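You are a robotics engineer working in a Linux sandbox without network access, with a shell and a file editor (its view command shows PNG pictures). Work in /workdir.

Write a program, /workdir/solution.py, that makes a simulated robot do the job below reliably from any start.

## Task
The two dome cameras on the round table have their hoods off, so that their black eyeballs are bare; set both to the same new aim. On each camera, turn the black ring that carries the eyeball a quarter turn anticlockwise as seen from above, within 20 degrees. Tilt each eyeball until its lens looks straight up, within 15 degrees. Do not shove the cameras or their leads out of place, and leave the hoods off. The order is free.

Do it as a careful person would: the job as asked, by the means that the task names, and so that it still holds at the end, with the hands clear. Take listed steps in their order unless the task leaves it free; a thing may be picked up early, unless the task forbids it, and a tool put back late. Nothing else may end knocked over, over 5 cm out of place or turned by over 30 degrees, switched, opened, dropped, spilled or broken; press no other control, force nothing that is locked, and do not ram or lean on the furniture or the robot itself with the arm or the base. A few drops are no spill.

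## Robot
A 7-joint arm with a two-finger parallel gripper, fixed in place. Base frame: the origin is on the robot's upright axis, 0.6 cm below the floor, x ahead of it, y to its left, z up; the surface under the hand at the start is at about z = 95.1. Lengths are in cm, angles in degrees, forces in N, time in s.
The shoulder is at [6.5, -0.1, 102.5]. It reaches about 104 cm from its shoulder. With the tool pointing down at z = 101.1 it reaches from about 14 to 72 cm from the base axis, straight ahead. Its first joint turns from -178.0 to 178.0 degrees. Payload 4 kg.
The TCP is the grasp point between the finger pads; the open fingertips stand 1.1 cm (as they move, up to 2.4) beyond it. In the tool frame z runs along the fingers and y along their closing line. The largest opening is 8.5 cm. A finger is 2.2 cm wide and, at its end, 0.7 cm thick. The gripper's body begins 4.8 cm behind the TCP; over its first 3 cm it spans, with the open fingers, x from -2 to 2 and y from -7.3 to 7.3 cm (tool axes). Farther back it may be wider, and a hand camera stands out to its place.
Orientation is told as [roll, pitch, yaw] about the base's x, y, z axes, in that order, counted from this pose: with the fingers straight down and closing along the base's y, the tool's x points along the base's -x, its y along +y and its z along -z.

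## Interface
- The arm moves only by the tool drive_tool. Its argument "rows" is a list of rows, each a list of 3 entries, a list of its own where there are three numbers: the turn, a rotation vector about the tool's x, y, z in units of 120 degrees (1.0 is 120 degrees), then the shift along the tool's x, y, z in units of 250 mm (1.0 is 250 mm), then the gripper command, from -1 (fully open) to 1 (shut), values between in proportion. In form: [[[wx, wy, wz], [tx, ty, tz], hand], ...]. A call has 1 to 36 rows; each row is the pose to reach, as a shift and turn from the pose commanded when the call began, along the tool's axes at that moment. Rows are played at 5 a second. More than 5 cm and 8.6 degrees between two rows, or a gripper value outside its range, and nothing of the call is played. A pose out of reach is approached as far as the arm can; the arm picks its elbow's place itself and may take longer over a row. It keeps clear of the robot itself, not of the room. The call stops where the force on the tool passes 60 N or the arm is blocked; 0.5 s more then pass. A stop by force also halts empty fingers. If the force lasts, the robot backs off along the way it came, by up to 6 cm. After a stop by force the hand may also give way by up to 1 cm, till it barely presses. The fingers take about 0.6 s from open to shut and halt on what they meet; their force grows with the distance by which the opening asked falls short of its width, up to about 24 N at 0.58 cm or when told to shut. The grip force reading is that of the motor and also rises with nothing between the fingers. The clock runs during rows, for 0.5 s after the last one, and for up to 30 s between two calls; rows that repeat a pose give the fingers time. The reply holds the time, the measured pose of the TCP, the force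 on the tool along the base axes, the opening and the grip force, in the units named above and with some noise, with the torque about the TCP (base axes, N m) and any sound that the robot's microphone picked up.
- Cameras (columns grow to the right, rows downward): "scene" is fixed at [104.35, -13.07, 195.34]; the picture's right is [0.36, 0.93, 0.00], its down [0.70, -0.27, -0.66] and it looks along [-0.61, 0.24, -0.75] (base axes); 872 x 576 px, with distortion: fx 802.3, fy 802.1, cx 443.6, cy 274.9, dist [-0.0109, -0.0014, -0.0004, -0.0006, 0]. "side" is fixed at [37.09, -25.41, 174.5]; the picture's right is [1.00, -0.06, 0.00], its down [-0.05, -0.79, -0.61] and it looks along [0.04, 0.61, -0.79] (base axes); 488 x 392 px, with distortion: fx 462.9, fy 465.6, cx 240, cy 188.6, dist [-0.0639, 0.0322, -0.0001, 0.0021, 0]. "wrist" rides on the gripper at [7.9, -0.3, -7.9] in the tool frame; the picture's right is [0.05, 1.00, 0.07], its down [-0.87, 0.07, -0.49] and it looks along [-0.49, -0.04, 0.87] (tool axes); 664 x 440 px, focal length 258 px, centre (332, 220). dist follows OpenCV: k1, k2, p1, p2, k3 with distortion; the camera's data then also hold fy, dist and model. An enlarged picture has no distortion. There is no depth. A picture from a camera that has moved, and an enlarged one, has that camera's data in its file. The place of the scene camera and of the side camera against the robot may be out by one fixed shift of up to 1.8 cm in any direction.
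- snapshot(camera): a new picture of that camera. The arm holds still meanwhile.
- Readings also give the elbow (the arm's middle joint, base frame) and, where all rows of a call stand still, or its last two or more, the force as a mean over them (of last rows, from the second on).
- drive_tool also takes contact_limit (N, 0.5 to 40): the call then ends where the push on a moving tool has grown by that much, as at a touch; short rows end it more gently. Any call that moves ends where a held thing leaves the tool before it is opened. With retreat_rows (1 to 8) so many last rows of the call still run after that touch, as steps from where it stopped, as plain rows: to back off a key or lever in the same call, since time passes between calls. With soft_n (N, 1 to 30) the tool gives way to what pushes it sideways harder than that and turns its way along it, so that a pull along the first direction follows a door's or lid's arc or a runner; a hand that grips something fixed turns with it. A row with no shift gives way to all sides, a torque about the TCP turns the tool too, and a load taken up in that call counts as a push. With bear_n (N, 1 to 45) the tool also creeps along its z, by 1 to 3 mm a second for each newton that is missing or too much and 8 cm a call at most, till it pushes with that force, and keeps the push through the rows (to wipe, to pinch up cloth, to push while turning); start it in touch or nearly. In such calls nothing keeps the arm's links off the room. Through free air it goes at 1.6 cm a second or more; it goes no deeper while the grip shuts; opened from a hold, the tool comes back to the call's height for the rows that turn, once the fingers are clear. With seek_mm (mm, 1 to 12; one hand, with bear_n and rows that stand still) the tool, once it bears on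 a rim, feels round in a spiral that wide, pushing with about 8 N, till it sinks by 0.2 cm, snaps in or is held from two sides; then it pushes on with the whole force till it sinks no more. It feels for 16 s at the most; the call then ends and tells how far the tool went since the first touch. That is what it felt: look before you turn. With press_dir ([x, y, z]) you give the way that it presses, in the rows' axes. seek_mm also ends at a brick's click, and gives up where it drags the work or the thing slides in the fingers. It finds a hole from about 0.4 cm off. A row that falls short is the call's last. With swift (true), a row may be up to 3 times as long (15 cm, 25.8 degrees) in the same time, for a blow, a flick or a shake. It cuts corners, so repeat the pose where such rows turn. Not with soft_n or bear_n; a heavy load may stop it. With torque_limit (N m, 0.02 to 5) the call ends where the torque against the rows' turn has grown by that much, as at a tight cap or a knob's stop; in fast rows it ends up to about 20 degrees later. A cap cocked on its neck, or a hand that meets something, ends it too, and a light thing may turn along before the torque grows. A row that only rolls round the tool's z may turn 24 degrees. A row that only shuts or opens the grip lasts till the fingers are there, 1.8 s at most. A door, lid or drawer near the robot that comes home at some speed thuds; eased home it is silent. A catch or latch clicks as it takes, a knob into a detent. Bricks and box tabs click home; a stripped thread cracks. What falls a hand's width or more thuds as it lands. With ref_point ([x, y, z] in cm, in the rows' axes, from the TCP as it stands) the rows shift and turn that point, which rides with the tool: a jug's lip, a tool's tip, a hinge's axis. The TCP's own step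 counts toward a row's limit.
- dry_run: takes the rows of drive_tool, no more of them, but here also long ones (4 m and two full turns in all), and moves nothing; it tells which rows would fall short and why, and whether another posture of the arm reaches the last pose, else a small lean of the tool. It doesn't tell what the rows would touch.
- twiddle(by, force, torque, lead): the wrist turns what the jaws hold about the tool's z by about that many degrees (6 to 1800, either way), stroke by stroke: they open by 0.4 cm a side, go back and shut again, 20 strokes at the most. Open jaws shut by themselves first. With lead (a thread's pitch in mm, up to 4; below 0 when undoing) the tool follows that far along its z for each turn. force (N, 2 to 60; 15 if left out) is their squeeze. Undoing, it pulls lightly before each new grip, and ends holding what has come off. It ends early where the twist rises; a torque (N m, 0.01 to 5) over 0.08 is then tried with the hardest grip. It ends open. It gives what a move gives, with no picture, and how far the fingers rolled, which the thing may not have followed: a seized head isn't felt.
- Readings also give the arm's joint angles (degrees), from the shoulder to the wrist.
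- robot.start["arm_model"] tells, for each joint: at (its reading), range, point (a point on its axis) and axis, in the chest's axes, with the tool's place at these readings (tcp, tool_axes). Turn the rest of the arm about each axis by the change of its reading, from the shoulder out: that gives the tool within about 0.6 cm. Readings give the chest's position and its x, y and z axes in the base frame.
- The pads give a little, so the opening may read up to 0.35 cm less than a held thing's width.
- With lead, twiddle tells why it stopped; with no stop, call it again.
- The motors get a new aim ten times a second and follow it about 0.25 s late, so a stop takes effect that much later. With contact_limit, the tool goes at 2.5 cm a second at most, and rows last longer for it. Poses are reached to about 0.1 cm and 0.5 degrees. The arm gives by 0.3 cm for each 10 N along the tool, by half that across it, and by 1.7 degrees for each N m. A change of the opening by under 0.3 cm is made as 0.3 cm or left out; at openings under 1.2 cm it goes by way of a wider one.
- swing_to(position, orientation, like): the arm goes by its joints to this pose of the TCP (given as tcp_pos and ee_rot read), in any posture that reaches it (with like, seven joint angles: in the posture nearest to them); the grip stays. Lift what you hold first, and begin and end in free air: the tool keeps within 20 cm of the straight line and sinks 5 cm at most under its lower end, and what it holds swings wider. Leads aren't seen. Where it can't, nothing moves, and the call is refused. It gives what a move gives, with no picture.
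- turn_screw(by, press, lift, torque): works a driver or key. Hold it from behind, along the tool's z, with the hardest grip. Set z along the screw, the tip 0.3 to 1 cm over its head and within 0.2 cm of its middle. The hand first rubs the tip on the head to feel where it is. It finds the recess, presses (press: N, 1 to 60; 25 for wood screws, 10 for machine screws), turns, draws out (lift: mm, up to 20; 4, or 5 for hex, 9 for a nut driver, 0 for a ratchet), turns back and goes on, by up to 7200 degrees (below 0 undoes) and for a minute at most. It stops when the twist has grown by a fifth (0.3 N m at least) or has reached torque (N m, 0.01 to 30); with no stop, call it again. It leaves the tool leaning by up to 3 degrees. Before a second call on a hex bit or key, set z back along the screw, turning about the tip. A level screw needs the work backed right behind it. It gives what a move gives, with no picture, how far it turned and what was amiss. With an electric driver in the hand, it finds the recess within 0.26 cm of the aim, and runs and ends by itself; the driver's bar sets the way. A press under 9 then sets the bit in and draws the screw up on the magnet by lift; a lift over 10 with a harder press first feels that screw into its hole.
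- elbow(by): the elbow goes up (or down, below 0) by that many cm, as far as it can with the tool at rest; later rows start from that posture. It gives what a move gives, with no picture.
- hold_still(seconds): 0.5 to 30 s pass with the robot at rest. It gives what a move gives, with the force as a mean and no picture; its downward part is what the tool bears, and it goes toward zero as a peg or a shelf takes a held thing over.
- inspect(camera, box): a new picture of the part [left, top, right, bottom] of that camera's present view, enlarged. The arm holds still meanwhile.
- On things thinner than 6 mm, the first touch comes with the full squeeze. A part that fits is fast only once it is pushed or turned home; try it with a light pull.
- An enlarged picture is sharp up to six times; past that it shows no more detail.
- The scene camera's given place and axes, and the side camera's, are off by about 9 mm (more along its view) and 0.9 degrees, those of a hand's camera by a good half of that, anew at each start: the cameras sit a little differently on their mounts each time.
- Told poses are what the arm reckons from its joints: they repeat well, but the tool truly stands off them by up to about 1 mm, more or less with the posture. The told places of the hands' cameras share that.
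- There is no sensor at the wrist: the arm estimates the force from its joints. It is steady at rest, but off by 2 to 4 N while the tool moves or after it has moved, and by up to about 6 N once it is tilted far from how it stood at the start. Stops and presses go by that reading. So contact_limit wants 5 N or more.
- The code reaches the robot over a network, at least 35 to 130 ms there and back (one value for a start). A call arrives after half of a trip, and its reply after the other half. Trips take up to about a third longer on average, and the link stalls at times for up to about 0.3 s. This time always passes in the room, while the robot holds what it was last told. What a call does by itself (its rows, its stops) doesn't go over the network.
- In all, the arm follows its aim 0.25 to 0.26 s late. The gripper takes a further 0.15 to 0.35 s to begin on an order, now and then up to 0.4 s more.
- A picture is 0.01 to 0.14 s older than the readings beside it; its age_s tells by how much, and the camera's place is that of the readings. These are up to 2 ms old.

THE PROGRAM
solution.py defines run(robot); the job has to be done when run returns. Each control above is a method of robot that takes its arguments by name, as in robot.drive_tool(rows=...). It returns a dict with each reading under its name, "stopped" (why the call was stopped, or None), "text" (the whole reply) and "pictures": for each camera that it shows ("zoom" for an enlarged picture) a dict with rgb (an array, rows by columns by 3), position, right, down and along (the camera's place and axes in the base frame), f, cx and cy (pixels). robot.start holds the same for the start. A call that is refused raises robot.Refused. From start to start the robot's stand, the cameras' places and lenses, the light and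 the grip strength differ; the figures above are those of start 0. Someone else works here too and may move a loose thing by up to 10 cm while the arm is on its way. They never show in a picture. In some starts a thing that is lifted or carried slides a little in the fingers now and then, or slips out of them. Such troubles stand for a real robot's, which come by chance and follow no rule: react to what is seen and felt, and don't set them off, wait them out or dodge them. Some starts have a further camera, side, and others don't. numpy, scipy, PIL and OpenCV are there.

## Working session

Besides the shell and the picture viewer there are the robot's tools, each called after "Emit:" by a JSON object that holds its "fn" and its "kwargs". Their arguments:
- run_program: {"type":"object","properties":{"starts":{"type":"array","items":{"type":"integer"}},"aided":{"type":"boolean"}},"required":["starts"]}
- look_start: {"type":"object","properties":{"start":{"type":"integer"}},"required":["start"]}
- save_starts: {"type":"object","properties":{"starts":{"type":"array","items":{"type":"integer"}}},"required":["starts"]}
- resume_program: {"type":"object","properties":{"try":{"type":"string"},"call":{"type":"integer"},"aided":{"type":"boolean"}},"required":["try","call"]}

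Start 0 reads:
t: 0.0
tcp_pos: [17.8, 33.18, 122.18]
ee_rot: [0.1, -0.1, -0.1]
ft_force: [0.0, 0.0, 0.0]
ft_torque: [0.0, 0.0, 0.0]
grip_width: 8.53
grasp_force: 0.1
joint angles: [74.3, 6.7, 4.9, 66.9, -0.6, 106.3, 110.4]
elbow: [7.89, 4.6, 144.3]
chest position: [0.0, 0.01, 102.48]
chest axes: [[1.0, -0.0004, 0.0], [0.0004, 1.0, 0.0], [0.0, 0.0, 1.0]]
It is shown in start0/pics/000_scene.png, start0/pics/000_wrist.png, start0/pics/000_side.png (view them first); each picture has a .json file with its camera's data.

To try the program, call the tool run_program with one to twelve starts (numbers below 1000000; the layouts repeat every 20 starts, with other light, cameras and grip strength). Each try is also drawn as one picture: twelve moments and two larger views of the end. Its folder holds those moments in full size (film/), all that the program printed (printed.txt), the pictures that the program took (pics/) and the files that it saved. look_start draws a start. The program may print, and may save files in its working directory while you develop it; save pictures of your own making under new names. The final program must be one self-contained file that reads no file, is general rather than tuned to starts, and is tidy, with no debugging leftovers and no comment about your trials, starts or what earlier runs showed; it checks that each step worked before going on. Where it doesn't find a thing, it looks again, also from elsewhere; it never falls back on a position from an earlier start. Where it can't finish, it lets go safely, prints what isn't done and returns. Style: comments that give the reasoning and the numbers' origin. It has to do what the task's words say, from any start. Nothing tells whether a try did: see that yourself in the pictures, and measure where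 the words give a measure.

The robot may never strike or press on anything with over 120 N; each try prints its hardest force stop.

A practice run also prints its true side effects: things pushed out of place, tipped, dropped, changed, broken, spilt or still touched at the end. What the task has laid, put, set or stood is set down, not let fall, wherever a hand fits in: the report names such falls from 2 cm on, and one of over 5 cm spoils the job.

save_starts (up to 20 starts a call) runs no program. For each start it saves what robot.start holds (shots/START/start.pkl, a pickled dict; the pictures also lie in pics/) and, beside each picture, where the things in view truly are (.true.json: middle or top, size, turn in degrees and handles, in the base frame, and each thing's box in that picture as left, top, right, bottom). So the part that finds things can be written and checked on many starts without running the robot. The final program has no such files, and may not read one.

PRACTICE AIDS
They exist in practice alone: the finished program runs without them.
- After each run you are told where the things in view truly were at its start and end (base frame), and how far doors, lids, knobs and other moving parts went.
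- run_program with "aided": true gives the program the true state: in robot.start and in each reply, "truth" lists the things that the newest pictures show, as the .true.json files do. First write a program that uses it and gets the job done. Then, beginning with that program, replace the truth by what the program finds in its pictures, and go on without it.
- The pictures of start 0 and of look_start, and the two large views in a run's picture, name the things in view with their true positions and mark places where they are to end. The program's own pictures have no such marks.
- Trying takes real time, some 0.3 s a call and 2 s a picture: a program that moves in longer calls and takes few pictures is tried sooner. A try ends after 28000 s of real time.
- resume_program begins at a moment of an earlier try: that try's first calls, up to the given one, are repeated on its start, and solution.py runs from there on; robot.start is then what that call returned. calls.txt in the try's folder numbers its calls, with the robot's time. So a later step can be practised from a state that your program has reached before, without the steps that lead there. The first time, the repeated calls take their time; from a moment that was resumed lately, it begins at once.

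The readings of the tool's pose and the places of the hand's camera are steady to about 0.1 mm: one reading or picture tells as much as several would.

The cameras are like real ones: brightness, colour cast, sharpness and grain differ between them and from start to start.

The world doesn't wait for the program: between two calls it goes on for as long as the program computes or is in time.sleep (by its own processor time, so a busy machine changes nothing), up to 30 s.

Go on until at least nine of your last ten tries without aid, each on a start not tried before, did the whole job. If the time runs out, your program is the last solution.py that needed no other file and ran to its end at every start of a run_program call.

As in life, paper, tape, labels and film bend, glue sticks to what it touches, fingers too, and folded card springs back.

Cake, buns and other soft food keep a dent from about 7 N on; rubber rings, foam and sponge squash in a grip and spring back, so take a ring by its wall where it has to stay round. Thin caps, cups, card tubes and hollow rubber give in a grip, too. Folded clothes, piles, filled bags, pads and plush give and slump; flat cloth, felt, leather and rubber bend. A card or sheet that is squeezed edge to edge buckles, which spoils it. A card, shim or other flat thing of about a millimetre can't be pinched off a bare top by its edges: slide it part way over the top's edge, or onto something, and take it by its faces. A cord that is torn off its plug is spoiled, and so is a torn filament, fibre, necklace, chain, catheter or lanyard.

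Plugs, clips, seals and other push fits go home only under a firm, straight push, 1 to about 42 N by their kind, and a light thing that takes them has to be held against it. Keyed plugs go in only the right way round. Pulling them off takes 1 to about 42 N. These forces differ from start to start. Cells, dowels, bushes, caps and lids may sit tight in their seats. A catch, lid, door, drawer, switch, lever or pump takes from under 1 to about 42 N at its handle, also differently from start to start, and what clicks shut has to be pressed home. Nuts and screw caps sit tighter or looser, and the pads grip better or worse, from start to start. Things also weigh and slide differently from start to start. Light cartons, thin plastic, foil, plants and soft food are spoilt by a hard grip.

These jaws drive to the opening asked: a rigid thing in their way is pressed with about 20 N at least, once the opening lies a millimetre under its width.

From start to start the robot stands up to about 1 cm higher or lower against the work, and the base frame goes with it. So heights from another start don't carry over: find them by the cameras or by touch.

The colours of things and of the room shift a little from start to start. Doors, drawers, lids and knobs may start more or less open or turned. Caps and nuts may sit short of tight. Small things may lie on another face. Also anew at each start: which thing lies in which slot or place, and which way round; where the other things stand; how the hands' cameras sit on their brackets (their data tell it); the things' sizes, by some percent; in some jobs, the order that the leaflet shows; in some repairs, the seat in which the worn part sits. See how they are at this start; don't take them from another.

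```bash
cd /workdir; ls -laR . | head -50; cat start0/pics/*.json; nproc; free -g
```

```text
.:
total 16
drwxr-xr-x  4 agent agent 4096 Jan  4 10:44 .
drwxr-xr-x 22 root  root  4096 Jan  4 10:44 ..
drwxr-xr-x  2 agent agent 4096 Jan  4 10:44 pics
drwxr-xr-x  3 agent agent 4096 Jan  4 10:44 start0

./pics:
total 8
drwxr-xr-x 2 agent agent 4096 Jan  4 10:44 .
drwxr-xr-x 4 agent agent 4096 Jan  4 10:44 ..

./start0:
total 12
drwxr-xr-x 3 agent agent 4096 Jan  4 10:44 .
drwxr-xr-x 4 agent agent 4096 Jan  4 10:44 ..
drwxr-xr-x 2 agent agent 4096 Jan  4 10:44 pics

./start0/pics:
total 1344
drwxr-xr-x 2 agent agent   4096 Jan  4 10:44 .
drwxr-xr-x 3 agent agent   4096 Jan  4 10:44 ..
-rw-r--r-- 1 agent agent    276 Jan  1  1970 000_scene.json
-rw-r--r-- 1 agent agent 643457 Jan  1  1970 000_scene.png
-rw-r--r-- 1 agent agent    271 Jan  1  1970 000_side.json
-rw-r--r-- 1 agent agent 264306 Jan  1  1970 000_side.png
-rw-r--r-- 1 agent agent    196 Jan  1  1970 000_wrist.json
-rw-r--r-- 1 agent agent 441831 Jan  1  1970 000_wrist.png
{"position": [104.35, -13.07, 195.34], "right": [0.3618, 0.9323, 0.0], "down": [0.7034, -0.273, -0.6563], "along": [-0.6118, 0.2374, -0.7545], "f": 802.3, "cx": 443.6, "cy": 274.9, "fy": 802.1, "dist": [-0.0109, -0.0014, -0.0004, -0.0006, 0], "model": "radial", "age_s": 0.05}{"position": [37.09, -25.41, 174.5], "right": [0.998, -0.0632, 0.0], "down": [-0.05, -0.7895, -0.6117], "along": [0.0387, 0.6105, -0.7911], "f": 462.9, "cx": 240.0, "cy": 188.6, "fy": 465.6, "dist": [-0.0639, 0.0322, -0.0001, 0.0021, 0], "model": "radial", "age_s": 0.03}{"position": [9.96, 32.86, 130.09], "right": [-0.0453, 0.9968, -0.0667], "down": [0.8698, 0.0722, 0.4882], "along": [0.4914, -0.0359, -0.8702], "f": 257.9, "cx": 332.0, "cy": 220.0, "age_s": 0.03}2
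               total        used        free      shared  buff/cache   available
Mem:               3           0           3           0           0           3
Swap:              0           0           0
```

View /workdir/start0/pics/000_scene.png

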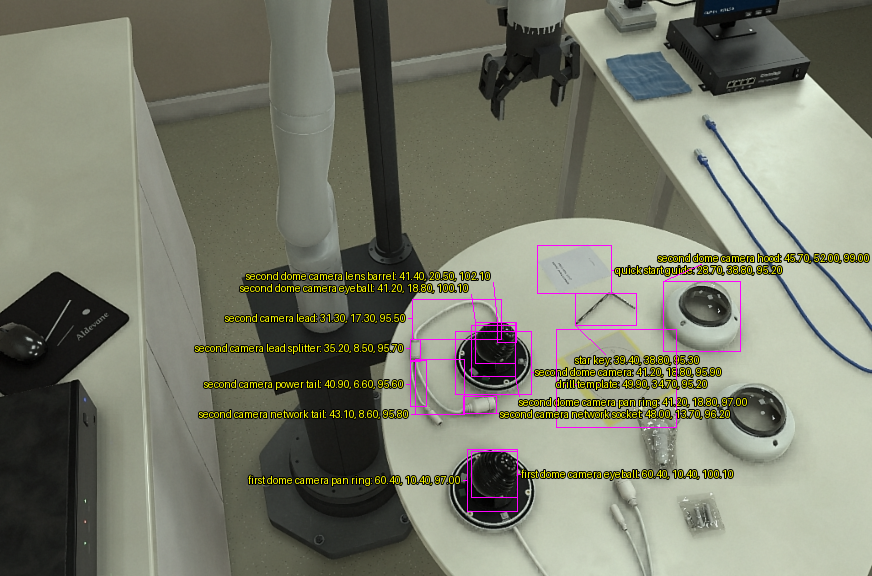

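View /workdir/start0/pics/000_wrist.png

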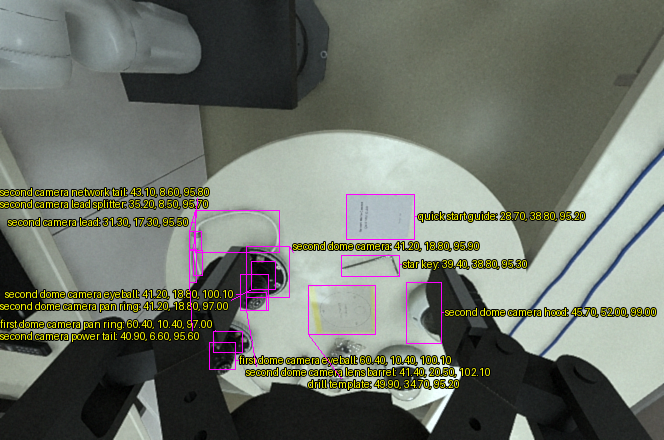

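View /workdir/start0/pics/000_side.png

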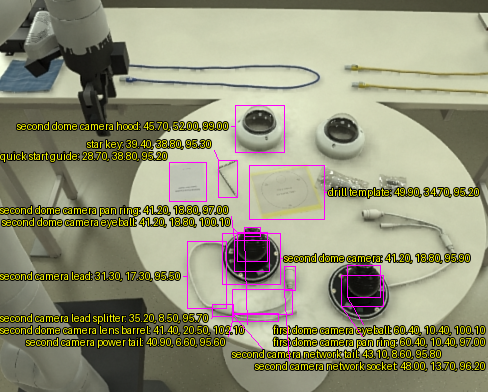

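Emit:
{"fn": "save_starts", "kwargs": {"starts": [0,1,2,3,4,5,6,7,8,9,10,11,12,13,14,15,16,17,18,19]}}

```text
shots/0: start.pkl, pics/000_scene.true.json, pics/000_wrist.true.json, pics/000_side.true.json
shots/1: start.pkl, pics/000_scene.true.json, pics/000_wrist.true.json, pics/000_side.true.json
shots/2: start.pkl, pics/000_scene.true.json, pics/000_wrist.true.json, pics/000_side.true.json
shots/3: start.pkl, pics/000_scene.true.json, pics/000_wrist.true.json, pics/000_side.true.json
shots/4: start.pkl, pics/000_scene.true.json, pics/000_wrist.true.json, pics/000_side.true.json
shots/5: start.pkl, pics/000_scene.true.json, pics/000_wrist.true.json, pics/000_side.true.json
shots/6: start.pkl, pics/000_scene.true.json, pics/000_wrist.true.json, pics/000_side.true.json
shots/7: start.pkl, pics/000_scene.true.json, pics/000_wrist.true.json, pics/000_side.true.json
shots/8: start.pkl, pics/000_scene.true.json, pics/000_wrist.true.json, pics/000_side.true.json
shots/9: start.pkl, pics/000_scene.true.json, pics/000_wrist.true.json, pics/000_side.true.json
shots/10: start.pkl, pics/000_scene.true.json, pics/000_wrist.true.json, pics/000_side.true.json
shots/11: start.pkl, pics/000_scene.true.json, pics/000_wrist.true.json, pics/000_side.true.json
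shots/12: start.pkl, pics/000_scene.true.json, pics/000_wrist.true.json, pics/000_side.true.json
shots/13: start.pkl, pics/000_scene.true.json, pics/000_wrist.true.json, pics/000_side.true.json
shots/14: start.pkl, pics/000_scene.true.json, pics/000_wrist.true.json, pics/000_side.true.json
shots/15: start.pkl, pics/000_scene.true.json, pics/000_wrist.true.json, pics/000_side.true.json
shots/16: start.pkl, pics/000_scene.true.json, pics/000_wrist.true.json, pics/000_side.true.json
shots/17: start.pkl, pics/000_scene.true.json, pics/000_wrist.true.json, pics/000_side.true.json
shots/18: start.pkl, pics/000_scene.true.json, pics/000_wrist.true.json, pics/000_side.true.json
shots/19: start.pkl, pics/000_scene.true.json, pics/000_wrist.true.json, pics/000_side.true.json
```

```bash
cd /workdir; ls shots/0 shots/0/pics; cat shots/0/pics/000_scene.true.json; python3 -c "
import pickle
d=pickle.load(open('shots/0/start.pkl','rb'))
for k,v in d.items():
    if k=='pictures':
        for c,p in v.items(): print(c,{a:(b if a!='rgb' else b.shape) for a,b in p.items()})
    else: print(k,v)
"; python3 -c "import cv2,scipy,numpy;print(cv2.__version__,scipy.__version__,numpy.__version__)"
```

```text
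shots/0:
pics
start.pkl

shots/0/pics:
000_scene.json
000_scene.png
000_scene.true.json
000_side.json
000_side.png
000_side.true.json
000_wrist.json
000_wrist.png
000_wrist.true.json
{"time_s": 0.0, "things": [{"name": "second dome camera eyeball", "centre": [41.2, 18.8, 100.1], "handles": [[41.4, 20.1, 101.6]], "moves": "turns", "axis": [-1.0, 0.09, 0.0], "pivot": [41.2, 18.8, 100.1], "now": 40.0, "shut_open": [0.0, 75.0], "box": [475, 322, 515, 363]}, {"name": "second dome camera pan ring", "centre": [41.2, 18.8, 97.0], "handles": [[41.2, 18.8, 99.1]], "moves": "turns", "axis": [0.0, 0.0, 1.0], "pivot": [41.2, 18.8, 96.7], "now": 0.0, "shut_open": [-175.0, 175.0], "box": [471, 325, 515, 376]}, {"name": "first dome camera eyeball", "centre": [60.4, 10.4, 100.1], "handles": [[60.5, 11.7, 101.6]], "moves": "turns", "axis": [-1.0, 0.09, 0.0], "pivot": [60.4, 10.4, 100.1], "now": 40.0, "shut_open": [0.0, 75.0], "box": [471, 451, 517, 497]}, {"name": "first dome camera pan ring", "centre": [60.4, 10.4, 97.0], "handles": [[60.4, 10.4, 99.1]], "moves": "turns", "axis": [0.0, 0.0, 1.0], "pivot": [60.4, 10.4, 96.7], "now": 0.0, "shut_open": [-175.0, 175.0], "box": [467, 449, 517, 511]}, {"name": "quick start guide", "centre": [28.7, 38.8, 95.2], "corners": [[25.1, 33.7, 95.2], [32.7, 34.1, 95.2], [32.2, 43.9, 95.2], [24.6, 43.5, 95.2]], "top_z": 95.3, "own_corners": [[32.2, 43.9, 95.2], [24.6, 43.5, 95.2], [25.1, 33.7, 95.2], [32.7, 34.1, 95.2]], "lies_open": 1.0, "box": [537, 245, 611, 293]}, {"name": "second dome camera lens barrel", "centre": [41.4, 20.5, 102.1], "handles": [[41.4, 20.6, 102.2]], "moves": "turns", "axis": [0.06, 0.64, 0.77], "pivot": [41.4, 20.1, 101.6], "now": -124.4, "shut_open": [-175.0, 175.0], "box": [497, 322, 516, 342]}, {"name": "second camera lead",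 "centre": [31.3, 17.3, 95.5], "corners": [[33.5, 9.2, 95.7], [36.3, 21.7, 95.6], [30.5, 22.1, 95.4], [31.4, 10.6, 95.5]], "top_z": 95.7, "box": [412, 299, 501, 339]}, {"name": "star key", "centre": [39.4, 38.8, 95.3], "size": [9.1, 5.0, 0.4], "yaw": -65.0, "tilt": 0, "foot_top_z": [95.1, 95.5], "box": [575, 293, 636, 325]}, {"name": "second dome camera", "centre": [41.2, 18.8, 95.9], "size": [11.2, 11.2, 1.6], "yaw": 175.0, "tilt": 0, "foot_top_z": [95.1, 96.7], "box": [455, 331, 531, 394]}, {"name": "second camera lead splitter", "centre": [35.2, 8.5, 95.7], "size": [1.4, 1.0, 3.5], "yaw": 69.0, "tilt": 90, "foot_top_z": [95.1, 96.2], "box": [410, 339, 420, 361]}, {"name": "second dome camera hood", "centre": [45.7, 52.0, 99.0], "size": [11.4, 11.4, 7.7], "yaw": -140.0, "tilt": 0, "foot_top_z": [95.1, 102.9], "box": [663, 281, 740, 351]}, {"name": "drill template", "centre": [49.9, 34.7, 95.2], "corners": [[44.2, 27.8, 95.2], [57.3, 29.6, 95.2], [55.6, 41.7, 95.2], [42.5, 39.8, 95.2]], "top_z": 95.2, "own_corners": [[55.6, 41.7, 95.2], [42.5, 39.8, 95.2], [44.2, 27.8, 95.2], [57.3, 29.6, 95.2]], "lies_open": 1.0, "box": [556, 329, 676, 427]}, {"name": "second camera power tail", "centre": [40.9, 6.6, 95.6], "corners": [[44.9, 6.6, 95.6], [44.9, 6.6, 95.6], [36.8, 7.6, 95.7], [36.8, 7.6, 95.7]], "top_z": 95.7, "box": [410, 360, 426, 406]}, {"name": "second camera network tail", "centre": [43.1, 8.6, 95.8], "corners": [[37.1, 8.2, 95.7], [47.6, 10.1, 96.0], [47.7, 11.4, 96.2], [37.1, 8.2, 95.7]], "top_z": 96.2, "box": [415, 359, 464, 414]}, {"name": "second camera network socket", "centre": [48.0, 13.7, 96.2], "size": [2.0, 2.0, 4.4], "yaw": 173.0, "tilt": 90, "foot_top_z": [95.1, 97.2], "box": [463, 396, 496, 413]}]}stopped None
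text t: 0.0
tcp_pos: [17.8, 33.18, 122.18]
ee_rot: [0.1, -0.1, -0.1]
ft_force: [0.0, 0.0, 0.0]
ft_torque: [0.0, 0.0, 0.0]
grip_width: 8.53
grasp_force: 0.1
joint angles: [74.3, 6.7, 4.9, 66.9, -0.6, 106.3, 110.4]
elbow: [7.89, 4.6, 144.3]
chest position: [0.0, 0.01, 102.48]
chest axes: [[1.0, -0.0004, 0.0], [0.0004, 1.0, 0.0], [0.0, 0.0, 1.0]]
t 0.0
tcp_pos [17.8, 33.18, 122.18]
ee_rot [0.1, -0.1, -0.1]
ft_force [0.0, 0.0, 0.0]
ft_torque [0.0, 0.0, 0.0]
grip_width 8.53
grasp_force 0.1
joint angles [74.3, 6.7, 4.9, 66.9, -0.6, 106.3, 110.4]
elbow [7.89, 4.6, 144.3]
chest position [0.0, 0.01, 102.48]
chest axes [[1.0, -0.0004, 0.0], [0.0004, 1.0, 0.0], [0.0, 0.0, 1.0]]
scene {'position': array([104.35, -13.07, 195.34]), 'right': array([0.3618, 0.9323, 0.    ]), 'down': array([ 0.7034, -0.273 , -0.6563]), 'along': array([-0.6118,  0.2374, -0.7545]), 'f': 802.3, 'cx': 443.6, 'cy': 274.9, 'fy': 802.1, 'dist': array([-0.0109, -0.0014, -0.0004, -0.0006,  0.    ]), 'model': 'radial', 'age_s': 0.05, 'rgb': (576, 872, 3)}
wrist {'position': array([  9.96,  32.86, 130.09]), 'right': array([-0.0453,  0.9968, -0.0667]), 'down': array([0.8698, 0.0722, 0.4882]), 'along': array([ 0.4914, -0.0359, -0.8702]), 'f': 257.9, 'cx': 332.0, 'cy': 220.0, 'age_s': 0.03, 'rgb': (440, 664, 3)}
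side {'position': array([ 37.09, -25.41, 174.5 ]), 'right': array([ 0.998 , -0.0632,  0.    ]), 'down': array([-0.05  , -0.7895, -0.6117]), 'along': array([ 0.0387,  0.6105, -0.7911]), 'f': 462.9, 'cx': 240.0, 'cy': 188.6, 'fy': 465.6, 'dist': array([-0.0639,  0.0322, -0.0001,  0.0021,  0.    ]), 'model': 'radial', 'age_s': 0.03, 'rgb': (392, 488, 3)}
arm_model {'at': [74.35, 6.72, 4.94, 66.9, -0.57, 106.31, 110.35], 'range': [[-175.0, 175.0], [-126.0, 126.0], [-175.0, 175.0], [2.0, 145.0], [-175.0, 175.0], [-117.0, 117.0], [-175.0, 175.0]], 'point': [[6.0, 0.0, -12.84], [6.52, -0.15, 0.0], [7.8, 2.05, 20.89], [7.86, 4.65, 41.78], [14.23, 23.61, 47.66], [17.76, 33.14, 50.65], [17.76, 33.17, 33.91]], 'axis': [[0.0, 0.0, 1.0], [-0.9629, 0.2698, 0.0], [-0.0316, -0.1126, -0.9931], [-0.9362, 0.3512, -0.0101], [-0.3343, -0.8992, -0.2824], [-0.9373, 0.3486, -0.0005], [-0.0011, -0.0013, 1.0]], 'slides': [False, False, False, False, False, False, False], 'tcp': [17.77, 33.19, 19.7], 'tool_axes': [[-1.0, 0.0008, -0.0011], [0.0008, 1.0, 0.0013], [0.0011, 0.0013, -1.0]]}
4.12.0 1.16.1 2.3.5
```

```bash
cd /workdir; cat > summ.py <<'E'
import pickle,json,glob,sys,numpy as np
for s in map(int,sys.argv[1:]):
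    d=pickle.load(open(f'shots/{s}/start.pkl','rb'))
    th={}
    for f in glob.glob(f'shots/{s}/pics/*.true.json'):
        for t in json.load(open(f))['things']: th[t['name']]=t
    print(s,d['tcp_pos'],d['ee_rot'],d['joint angles'],list(d['pictures']),d['chest position'])
    for c in ('first','second'):
        e=th.get(c+' dome camera eyeball'); b=th.get(c+' dome camera'); r=th.get(c+' dome camera pan ring');l=th.get(c+' dome camera lens barrel')
        if e: print('   ',c,e['pivot'],'now',e['now'],'axis',e['axis'],'az %.0f'%np.degrees(np.arctan2(-e['axis'][0],e['axis'][1])), 'ring',r and (r['now'],r['pivot'][2],r['handles']), b and (b['size'],b['yaw'],b['foot_top_z']), l and (l['now'],l['handles']))
        else: print('   ',c,'none')
E
python3 summ.py $(seq 0 19)
python3 -c "
from PIL import Image
ims=[Image.open(f'shots/{s}/pics/000_scene.png') for s in range(20)]
print([i.size for i in ims])
for k in range(2):
    W=Image.new('RGB',(3*600,4*400))
    for j,i in enumerate(ims[k*10:k*10+10]): W.paste(i.resize((600,400)),((j%3)*600,(j//3)*400))
    W.save(f'pics/all{k}.png')
"
```

```text
0 [17.8, 33.18, 122.18] [0.1, -0.1, -0.1] [74.3, 6.7, 4.9, 66.9, -0.6, 106.3, 110.4] ['scene', 'wrist', 'side'] [0.0, 0.01, 102.48]
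    first [60.4, 10.4, 100.1] now 40.0 axis [-1.0, 0.09, 0.0] az 85 ring (0.0, 96.7, [[60.4, 10.4, 99.1]]) None None
    second [41.2, 18.8, 100.1] now 40.0 axis [-1.0, 0.09, 0.0] az 85 ring (0.0, 96.7, [[41.2, 18.8, 99.1]]) ([11.2, 11.2, 1.6], 175.0, [95.1, 96.7]) (-124.4, [[41.4, 20.6, 102.2]])
1 [35.64, 12.06, 124.45] [0.0, 0.0, 0.0] [17.6, 3.6, -4.7, 66.1, 0.3, 110.3, 157.8] ['scene', 'wrist', 'side'] [-0.01, -0.01, 102.47]
    first [59.8, 8.7, 99.9] now 40.0 axis [-0.99, 0.1, 0.0] az 84 ring (0.0, 96.6, [[59.8, 8.7, 99.0]]) ([11.2, 11.2, 1.6], 174.0, [95.0, 96.5]) (-97.9, [[60.0, 10.5, 102.0]])
    second [40.8, 17.4, 99.9] now 40.0 axis [-0.99, 0.1, 0.0] az 84 ring (-0.0, 96.6, [[40.8, 17.4, 99.0]]) ([11.2, 11.2, 1.6], 174.0, [95.0, 96.5]) (18.8, [[41.0, 19.1, 102.0]])
2 [31.97, 33.05, 122.49] [0.0, 0.0, 0.0] [52.6, 17.2, 1.6, 52.7, -0.5, 110.0, 128.7] ['scene', 'wrist', 'side'] [-0.04, -0.01, 102.48]
    first [58.6, 9.3, 100.4] now 40.0 axis [-1.0, 0.03, 0.0] az 88 ring (0.0, 97.1, [[58.6, 9.3, 99.5]]) None None
    second [39.0, 16.6, 100.4] now 40.0 axis [-1.0, 0.03, 0.0] az 88 ring (-0.0, 97.1, [[39.0, 16.6, 99.5]]) ([11.2, 11.2, 1.6], 178.0, [95.5, 97.0]) (-128.4, [[39.1, 18.4, 102.5]])
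3 [30.15, 22.63, 122.0] [0.1, -0.1, 0.0] [42.9, 3.8, 0.0, 70.6, 0.0, 105.5, 137.1] ['scene', 'wrist', 'side'] [0.02, 0.01, 102.47]
    first [56.3, 6.2, 99.9] now 40.0 axis [-1.0, 0.07, 0.0] az 86 ring (0.0, 96.6, [[56.3, 6.2, 99.0]]) None (-52.7, [[56.5, 8.0, 102.0]])
    second [37.0, 14.3, 99.9] now 40.0 axis [-1.0, 0.07, 0.0] az 86 ring (0.0, 96.6, [[37.0, 14.3, 99.0]]) ([11.2, 11.2, 1.6], 176.0, [95.0, 96.5]) (23.3, [[37.2, 16.0, 102.0]])
4 [31.62, 28.65, 120.57] [0.0, 0.1, 0.0] [48.8, 10.9, 1.1, 64.9, -0.2, 104.3, 132.3] ['scene', 'wrist', 'side'] [-0.0, 0.02, 102.47]
    first [54.3, 13.3, 98.5] now 40.0 axis [-1.0, 0.01, 0.0] az 89 ring (0.0, 95.2, [[54.3, 13.3, 97.6]]) None (-160.1, [[54.3, 15.1, 100.6]])
    second [34.6, 20.3, 98.5] now 40.0 axis [-1.0, 0.01, 0.0] az 89 ring (0.0, 95.2, [[34.6, 20.3, 97.6]]) ([11.2, 11.2, 1.6], 179.0, [93.6, 95.1]) (22.8, [[34.6, 22.1, 100.6]])
5 [36.49, 8.87, 120.52] [0.0, 0.1, -0.1] [13.2, 1.6, -2.9, 75.7, 0.0, 102.8, 163.9] ['scene', 'wrist', 'side'] [0.03, -0.01, 102.49]
    first [50.5, 20.1, 98.5] now 40.0 axis [-0.99, -0.12, 0.0] az 97 ring (0.0, 95.2, [[50.5, 20.1, 97.6]]) ([11.2, 11.2, 1.6], -173.0, [93.6, 95.1]) (160.3, [[50.3, 21.8, 100.6]])
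    second [30.1, 24.3, 98.5] now 40.0 axis [-0.99, -0.12, 0.0] az 97 ring (0.0, 95.2, [[30.1, 24.3, 97.6]]) ([11.2, 11.2, 1.6], -173.0, [93.6, 95.1]) (144.0, [[29.9, 26.1, 100.6]])
6 [16.13, 33.97, 121.01] [0.0, 0.0, 0.0] [75.5, 6.7, 2.8, 69.1, -0.3, 104.2, 107.2] ['scene', 'wrist', 'side'] [-0.01, 0.0, 102.46]
    first [45.9, 28.2, 98.9] now 40.0 axis [1.0, -0.04, 0.0] az -92 ring (0.0, 95.6, [[45.9, 28.2, 98.0]]) ([11.2, 11.2, 1.6], -2.0, [94.0, 95.5]) (-168.8, [[45.8, 26.4, 101.1]])
    second [65.4, 20.7, 98.9] now 40.0 axis [1.0, -0.04, 0.0] az -92 ring (0.0, 95.6, [[65.4, 20.7, 98.0]]) None None
7 [36.16, -10.53, 121.36] [0.0, 0.0, 0.0] [0.5, 1.5, 21.0, 74.3, -0.6, 104.3, -159.6] ['scene', 'wrist', 'side'] [-0.01, 0.0, 102.49]
    first [52.9, 12.0, 99.3] now 40.0 axis [-1.0, 0.04, 0.0] az 88 ring (0.0, 95.9, [[52.9, 12.0, 98.3]]) ([11.2, 11.2, 1.6], 178.0, [94.3, 95.9]) (67.2, [[52.9, 13.8, 101.4]])
    second [33.3, 19.5, 99.3] now 40.0 axis [-1.0, 0.04, 0.0] az 88 ring (-0.0, 95.9, [[33.3, 19.5, 98.3]]) ([11.2, 11.2, 1.6], 178.0, [94.3, 95.9]) (124.8, [[33.4, 21.2, 101.4]])
8 [25.67, -27.52, 122.28] [0.0, 0.0, 0.0] [-33.0, 4.6, 24.8, 69.4, -2.0, 106.3, -122.8] ['scene', 'wrist', 'side'] [-0.01, -0.01, 102.49]
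    first [51.2, -22.2, 100.2] now 40.0 axis [-0.78, 0.63, 0.0] az 51 ring (0.0, 96.9, [[51.2, -22.2, 99.3]]) ([11.2, 11.2, 1.6], 141.0, [95.3, 96.8]) (-57.8, [[52.3, -20.9, 102.3]])
    second [40.0, -4.6, 100.2] now 40.0 axis [-0.78, 0.63, 0.0] az 51 ring (0.0, 96.9, [[40.0, -4.6, 99.3]]) ([11.2, 11.2, 1.6], 141.0, [95.3, 96.8]) (-172.5, [[41.1, -3.2, 102.3]])
9 [19.5, 32.19, 124.13] [0.0, 0.0, 0.0] [68.5, 7.3, 1.8, 62.4, -0.3, 110.3, 113.2] ['scene', 'wrist', 'side'] [-0.01, 0.01, 102.48]
    first [54.3, 15.8, 98.6] now 40.0 axis [-1.0, -0.01, 0.0] az 91 ring (0.0, 95.2, [[54.3, 15.8, 97.6]]) None None
    second [34.5, 22.4, 98.6] now 40.0 axis [-1.0, -0.01, 0.0] az 91 ring (0.0, 95.2, [[34.5, 22.4, 97.6]]) ([11.2, 11.2, 1.6], -180.0, [93.6, 95.2]) (162.6, [[34.4, 24.1, 100.7]])
10 [37.31, 4.57, 121.77] [-0.1, 0.0, -0.1] [113.4, -17.8, 78.1, 74.7, 18.4, 108.3, 150.0] ['scene', 'wrist', 'side'] [-0.01, -0.01, 102.49]
    first [58.3, 1.3, 99.8] now 40.0 axis [-0.99, 0.11, 0.0] az 84 ring (0.0, 96.4, [[58.3, 1.3, 98.8]]) ([11.2, 11.2, 1.6], 174.0, [94.8, 96.4]) (26.8, [[58.5, 3.1, 101.9]])
    second [39.3, 10.1, 99.8] now 40.0 axis [-0.99, 0.11, 0.0] az 84 ring (0.0, 96.4, [[39.3, 10.1, 98.8]]) ([11.2, 11.2, 1.6], 174.0, [94.8, 96.4]) (-168.9, [[39.5, 11.9, 101.9]])
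11 [34.64, -14.75, 125.48] [0.0, -0.1, 0.2] [10.3, 4.1, 43.2, 64.4, -3.1, 112.5, -148.2] ['scene', 'wrist', 'side'] [-0.0, 0.01, 102.48]
    first [59.3, 10.4, 99.9] now 40.0 axis [-1.0, 0.0, 0.0] az 90 ring (0.0, 96.5, [[59.3, 10.4, 98.9]]) None (144.0, [[59.3, 12.2, 102.0]])
    second [39.6, 17.2, 99.9] now 40.0 axis [-1.0, 0.0, 0.0] az 90 ring (-0.0, 96.5, [[39.6, 17.2, 98.9]]) ([11.2, 11.2, 1.6], 180.0, [94.9, 96.5]) (-45.3, [[39.6, 19.0, 102.0]])
12 [33.11, -18.0, 121.15] [0.0, 0.1, 0.1] [-4.6, 2.3, 31.2, 74.1, -1.1, 104.0, -144.3] ['scene', 'wrist', 'side'] [-0.01, -0.0, 102.49]
    first [55.7, 9.4, 99.2] now 40.0 axis [-1.0, 0.05, 0.0] az 87 ring (0.0, 95.8, [[55.7, 9.4, 98.2]]) ([11.2, 11.2, 1.6], 177.0, [94.2, 95.8]) (83.3, [[55.7, 11.1, 101.3]])
    second [36.2, 17.0, 99.2] now 40.0 axis [-1.0, 0.05, 0.0] az 87 ring (0.0, 95.8, [[36.2, 17.0, 98.2]]) ([11.2, 11.2, 1.6], 177.0, [94.2, 95.8]) (112.0, [[36.3, 18.8, 101.3]])
13 [12.43, 35.55, 121.72] [0.1, 0.0, 0.0] [80.8, 7.9, 1.6, 66.4, -0.2, 105.6, 100.7] ['scene', 'wrist', 'side'] [0.0, -0.0, 102.49]
    first [52.7, 17.6, 99.6] now 40.0 axis [-1.0, -0.02, 0.0] az 91 ring (0.0, 96.3, [[52.7, 17.6, 98.7]]) None None
    second [32.8, 23.9, 99.6] now 40.0 axis [-1.0, -0.02, 0.0] az 91 ring (0.0, 96.3, [[32.8, 23.9, 98.7]]) ([11.2, 11.2, 1.6], -179.0, [94.7, 96.2]) (40.6, [[32.8, 25.7, 101.8]])
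14 [15.19, 34.39, 120.77] [0.0, 0.0, -0.1] [77.1, 6.8, 2.8, 69.4, -0.3, 103.7, 105.5] ['scene', 'wrist', 'side'] [-0.02, 0.0, 102.51]
    first [57.1, 14.2, 98.7] now 40.0 axis [-1.0, -0.02, 0.0] az 91 ring (0.0, 95.3, [[57.1, 14.2, 97.7]]) None None
    second [37.1, 20.5, 98.7] now 40.0 axis [-1.0, -0.02, 0.0] az 91 ring (0.0, 95.3, [[37.1, 20.5, 97.7]]) ([11.2, 11.2, 1.6], -179.0, [93.7, 95.3]) (-61.1, [[37.1, 22.2, 100.8]])
15 [33.1, 17.89, 123.11] [0.0, 0.1, 0.0] [33.0, 3.5, -0.1, 68.8, -0.1, 107.7, 146.9] ['scene', 'wrist', 'side'] [-0.02, 0.01, 102.47]
    first [51.6, 18.2, 98.8] now 40.0 axis [-1.0, -0.1, 0.0] az 96 ring (0.0, 95.4, [[51.6, 18.2, 97.8]]) ([11.2, 11.2, 1.6], -174.0, [93.8, 95.4]) (-93.5, [[51.4, 20.0, 100.9]])
    second [31.3, 23.0, 98.8] now 40.0 axis [-1.0, -0.1, 0.0] az 96 ring (0.0, 95.4, [[31.3, 23.0, 97.8]]) ([11.2, 11.2, 1.6], -174.0, [93.8, 95.4]) (-73.0, [[31.1, 24.7, 100.9]])
16 [37.25, 5.62, 121.9] [0.1, -0.2, -0.1] [-54.5, 14.1, -85.8, 71.3, 14.7, 107.0, 153.2] ['scene', 'wrist', 'side'] [0.0, -0.01, 102.47]
    first [56.0, 11.3, 99.8] now 40.0 axis [-1.0, 0.01, 0.0] az 89 ring (0.0, 96.5, [[56.0, 11.3, 98.9]]) ([11.2, 11.2, 1.6], 179.0, [94.9, 96.4]) (119.5, [[56.0, 13.1, 101.9]])
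    second [36.3, 18.2, 99.8] now 40.0 axis [-1.0, 0.01, 0.0] az 89 ring (0.0, 96.5, [[36.3, 18.2, 98.9]]) ([11.2, 11.2, 1.6], 179.0, [94.9, 96.4]) (160.5, [[36.3, 20.0, 101.9]])
17 [40.37, 22.03, 120.57] [0.0, 0.0, 0.0] [24.0, 15.1, -12.8, 59.9, 3.4, 105.4, 144.5] ['scene', 'wrist', 'side'] [-0.02, 0.0, 102.48]
    first [60.1, 0.7, 98.5] now 40.0 axis [-0.99, 0.12, 0.0] az 83 ring (0.0, 95.2, [[60.1, 0.7, 97.6]]) None (134.8, [[60.3, 2.4, 100.6]])
    second [41.3, 9.7, 98.5] now 40.0 axis [-0.99, 0.12, 0.0] az 83 ring (0.0, 95.2, [[41.3, 9.7, 97.6]]) ([11.2, 11.2, 1.6], 173.0, [93.6, 95.1]) (114.5, [[41.5, 11.5, 100.6]])
18 [19.19, 32.33, 122.32] [0.0, 0.0, 0.0] [72.9, 6.4, 6.3, 67.0, -0.7, 106.6, 113.2] ['scene', 'wrist', 'side'] [-0.0, 0.01, 102.47]
    first [52.0, 19.6, 100.2] now 40.0 axis [-0.99, -0.1, 0.0] az 96 ring (0.0, 96.9, [[52.0, 19.6, 99.3]]) None None
    second [31.6, 24.2, 100.2] now 40.0 axis [-0.99, -0.1, 0.0] az 96 ring (0.0, 96.9, [[31.6, 24.2, 99.3]]) ([11.2, 11.2, 1.6], -174.0, [95.3, 96.8]) (-44.0, [[31.4, 26.0, 102.4]])
19 [37.14, -5.62, 121.74] [0.2, -0.1, -0.4] [9.6, 1.2, 21.1, 73.8, -0.7, 105.0, -169.1] ['scene', 'wrist', 'side'] [0.01, 0.0, 102.47]
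    first [54.0, 20.7, 99.7] now 40.0 axis [-0.99, -0.11, 0.0] az 96 ring (0.0, 96.3, [[54.0, 20.7, 98.7]]) ([11.2, 11.2, 1.6], -174.0, [94.7, 96.3]) (-123.6, [[53.8, 22.5, 101.8]])
    second [33.6, 25.2, 99.7] now 40.0 axis [-0.99, -0.11, 0.0] az 96 ring (0.0, 96.3, [[33.6, 25.2, 98.7]]) ([11.2, 11.2, 1.6], -174.0, [94.7, 96.3]) (155.5, [[33.4, 27.0, 101.8]])
[(872, 576), (872, 576), (872, 576), (872, 576), (872, 576), (872, 576), (872, 576), (872, 576), (872, 576), (872, 576), (872, 576), (872, 576), (872, 576), (872, 576), (872, 576), (872, 576), (872, 576), (872, 576), (872, 576), (872, 576)]
```

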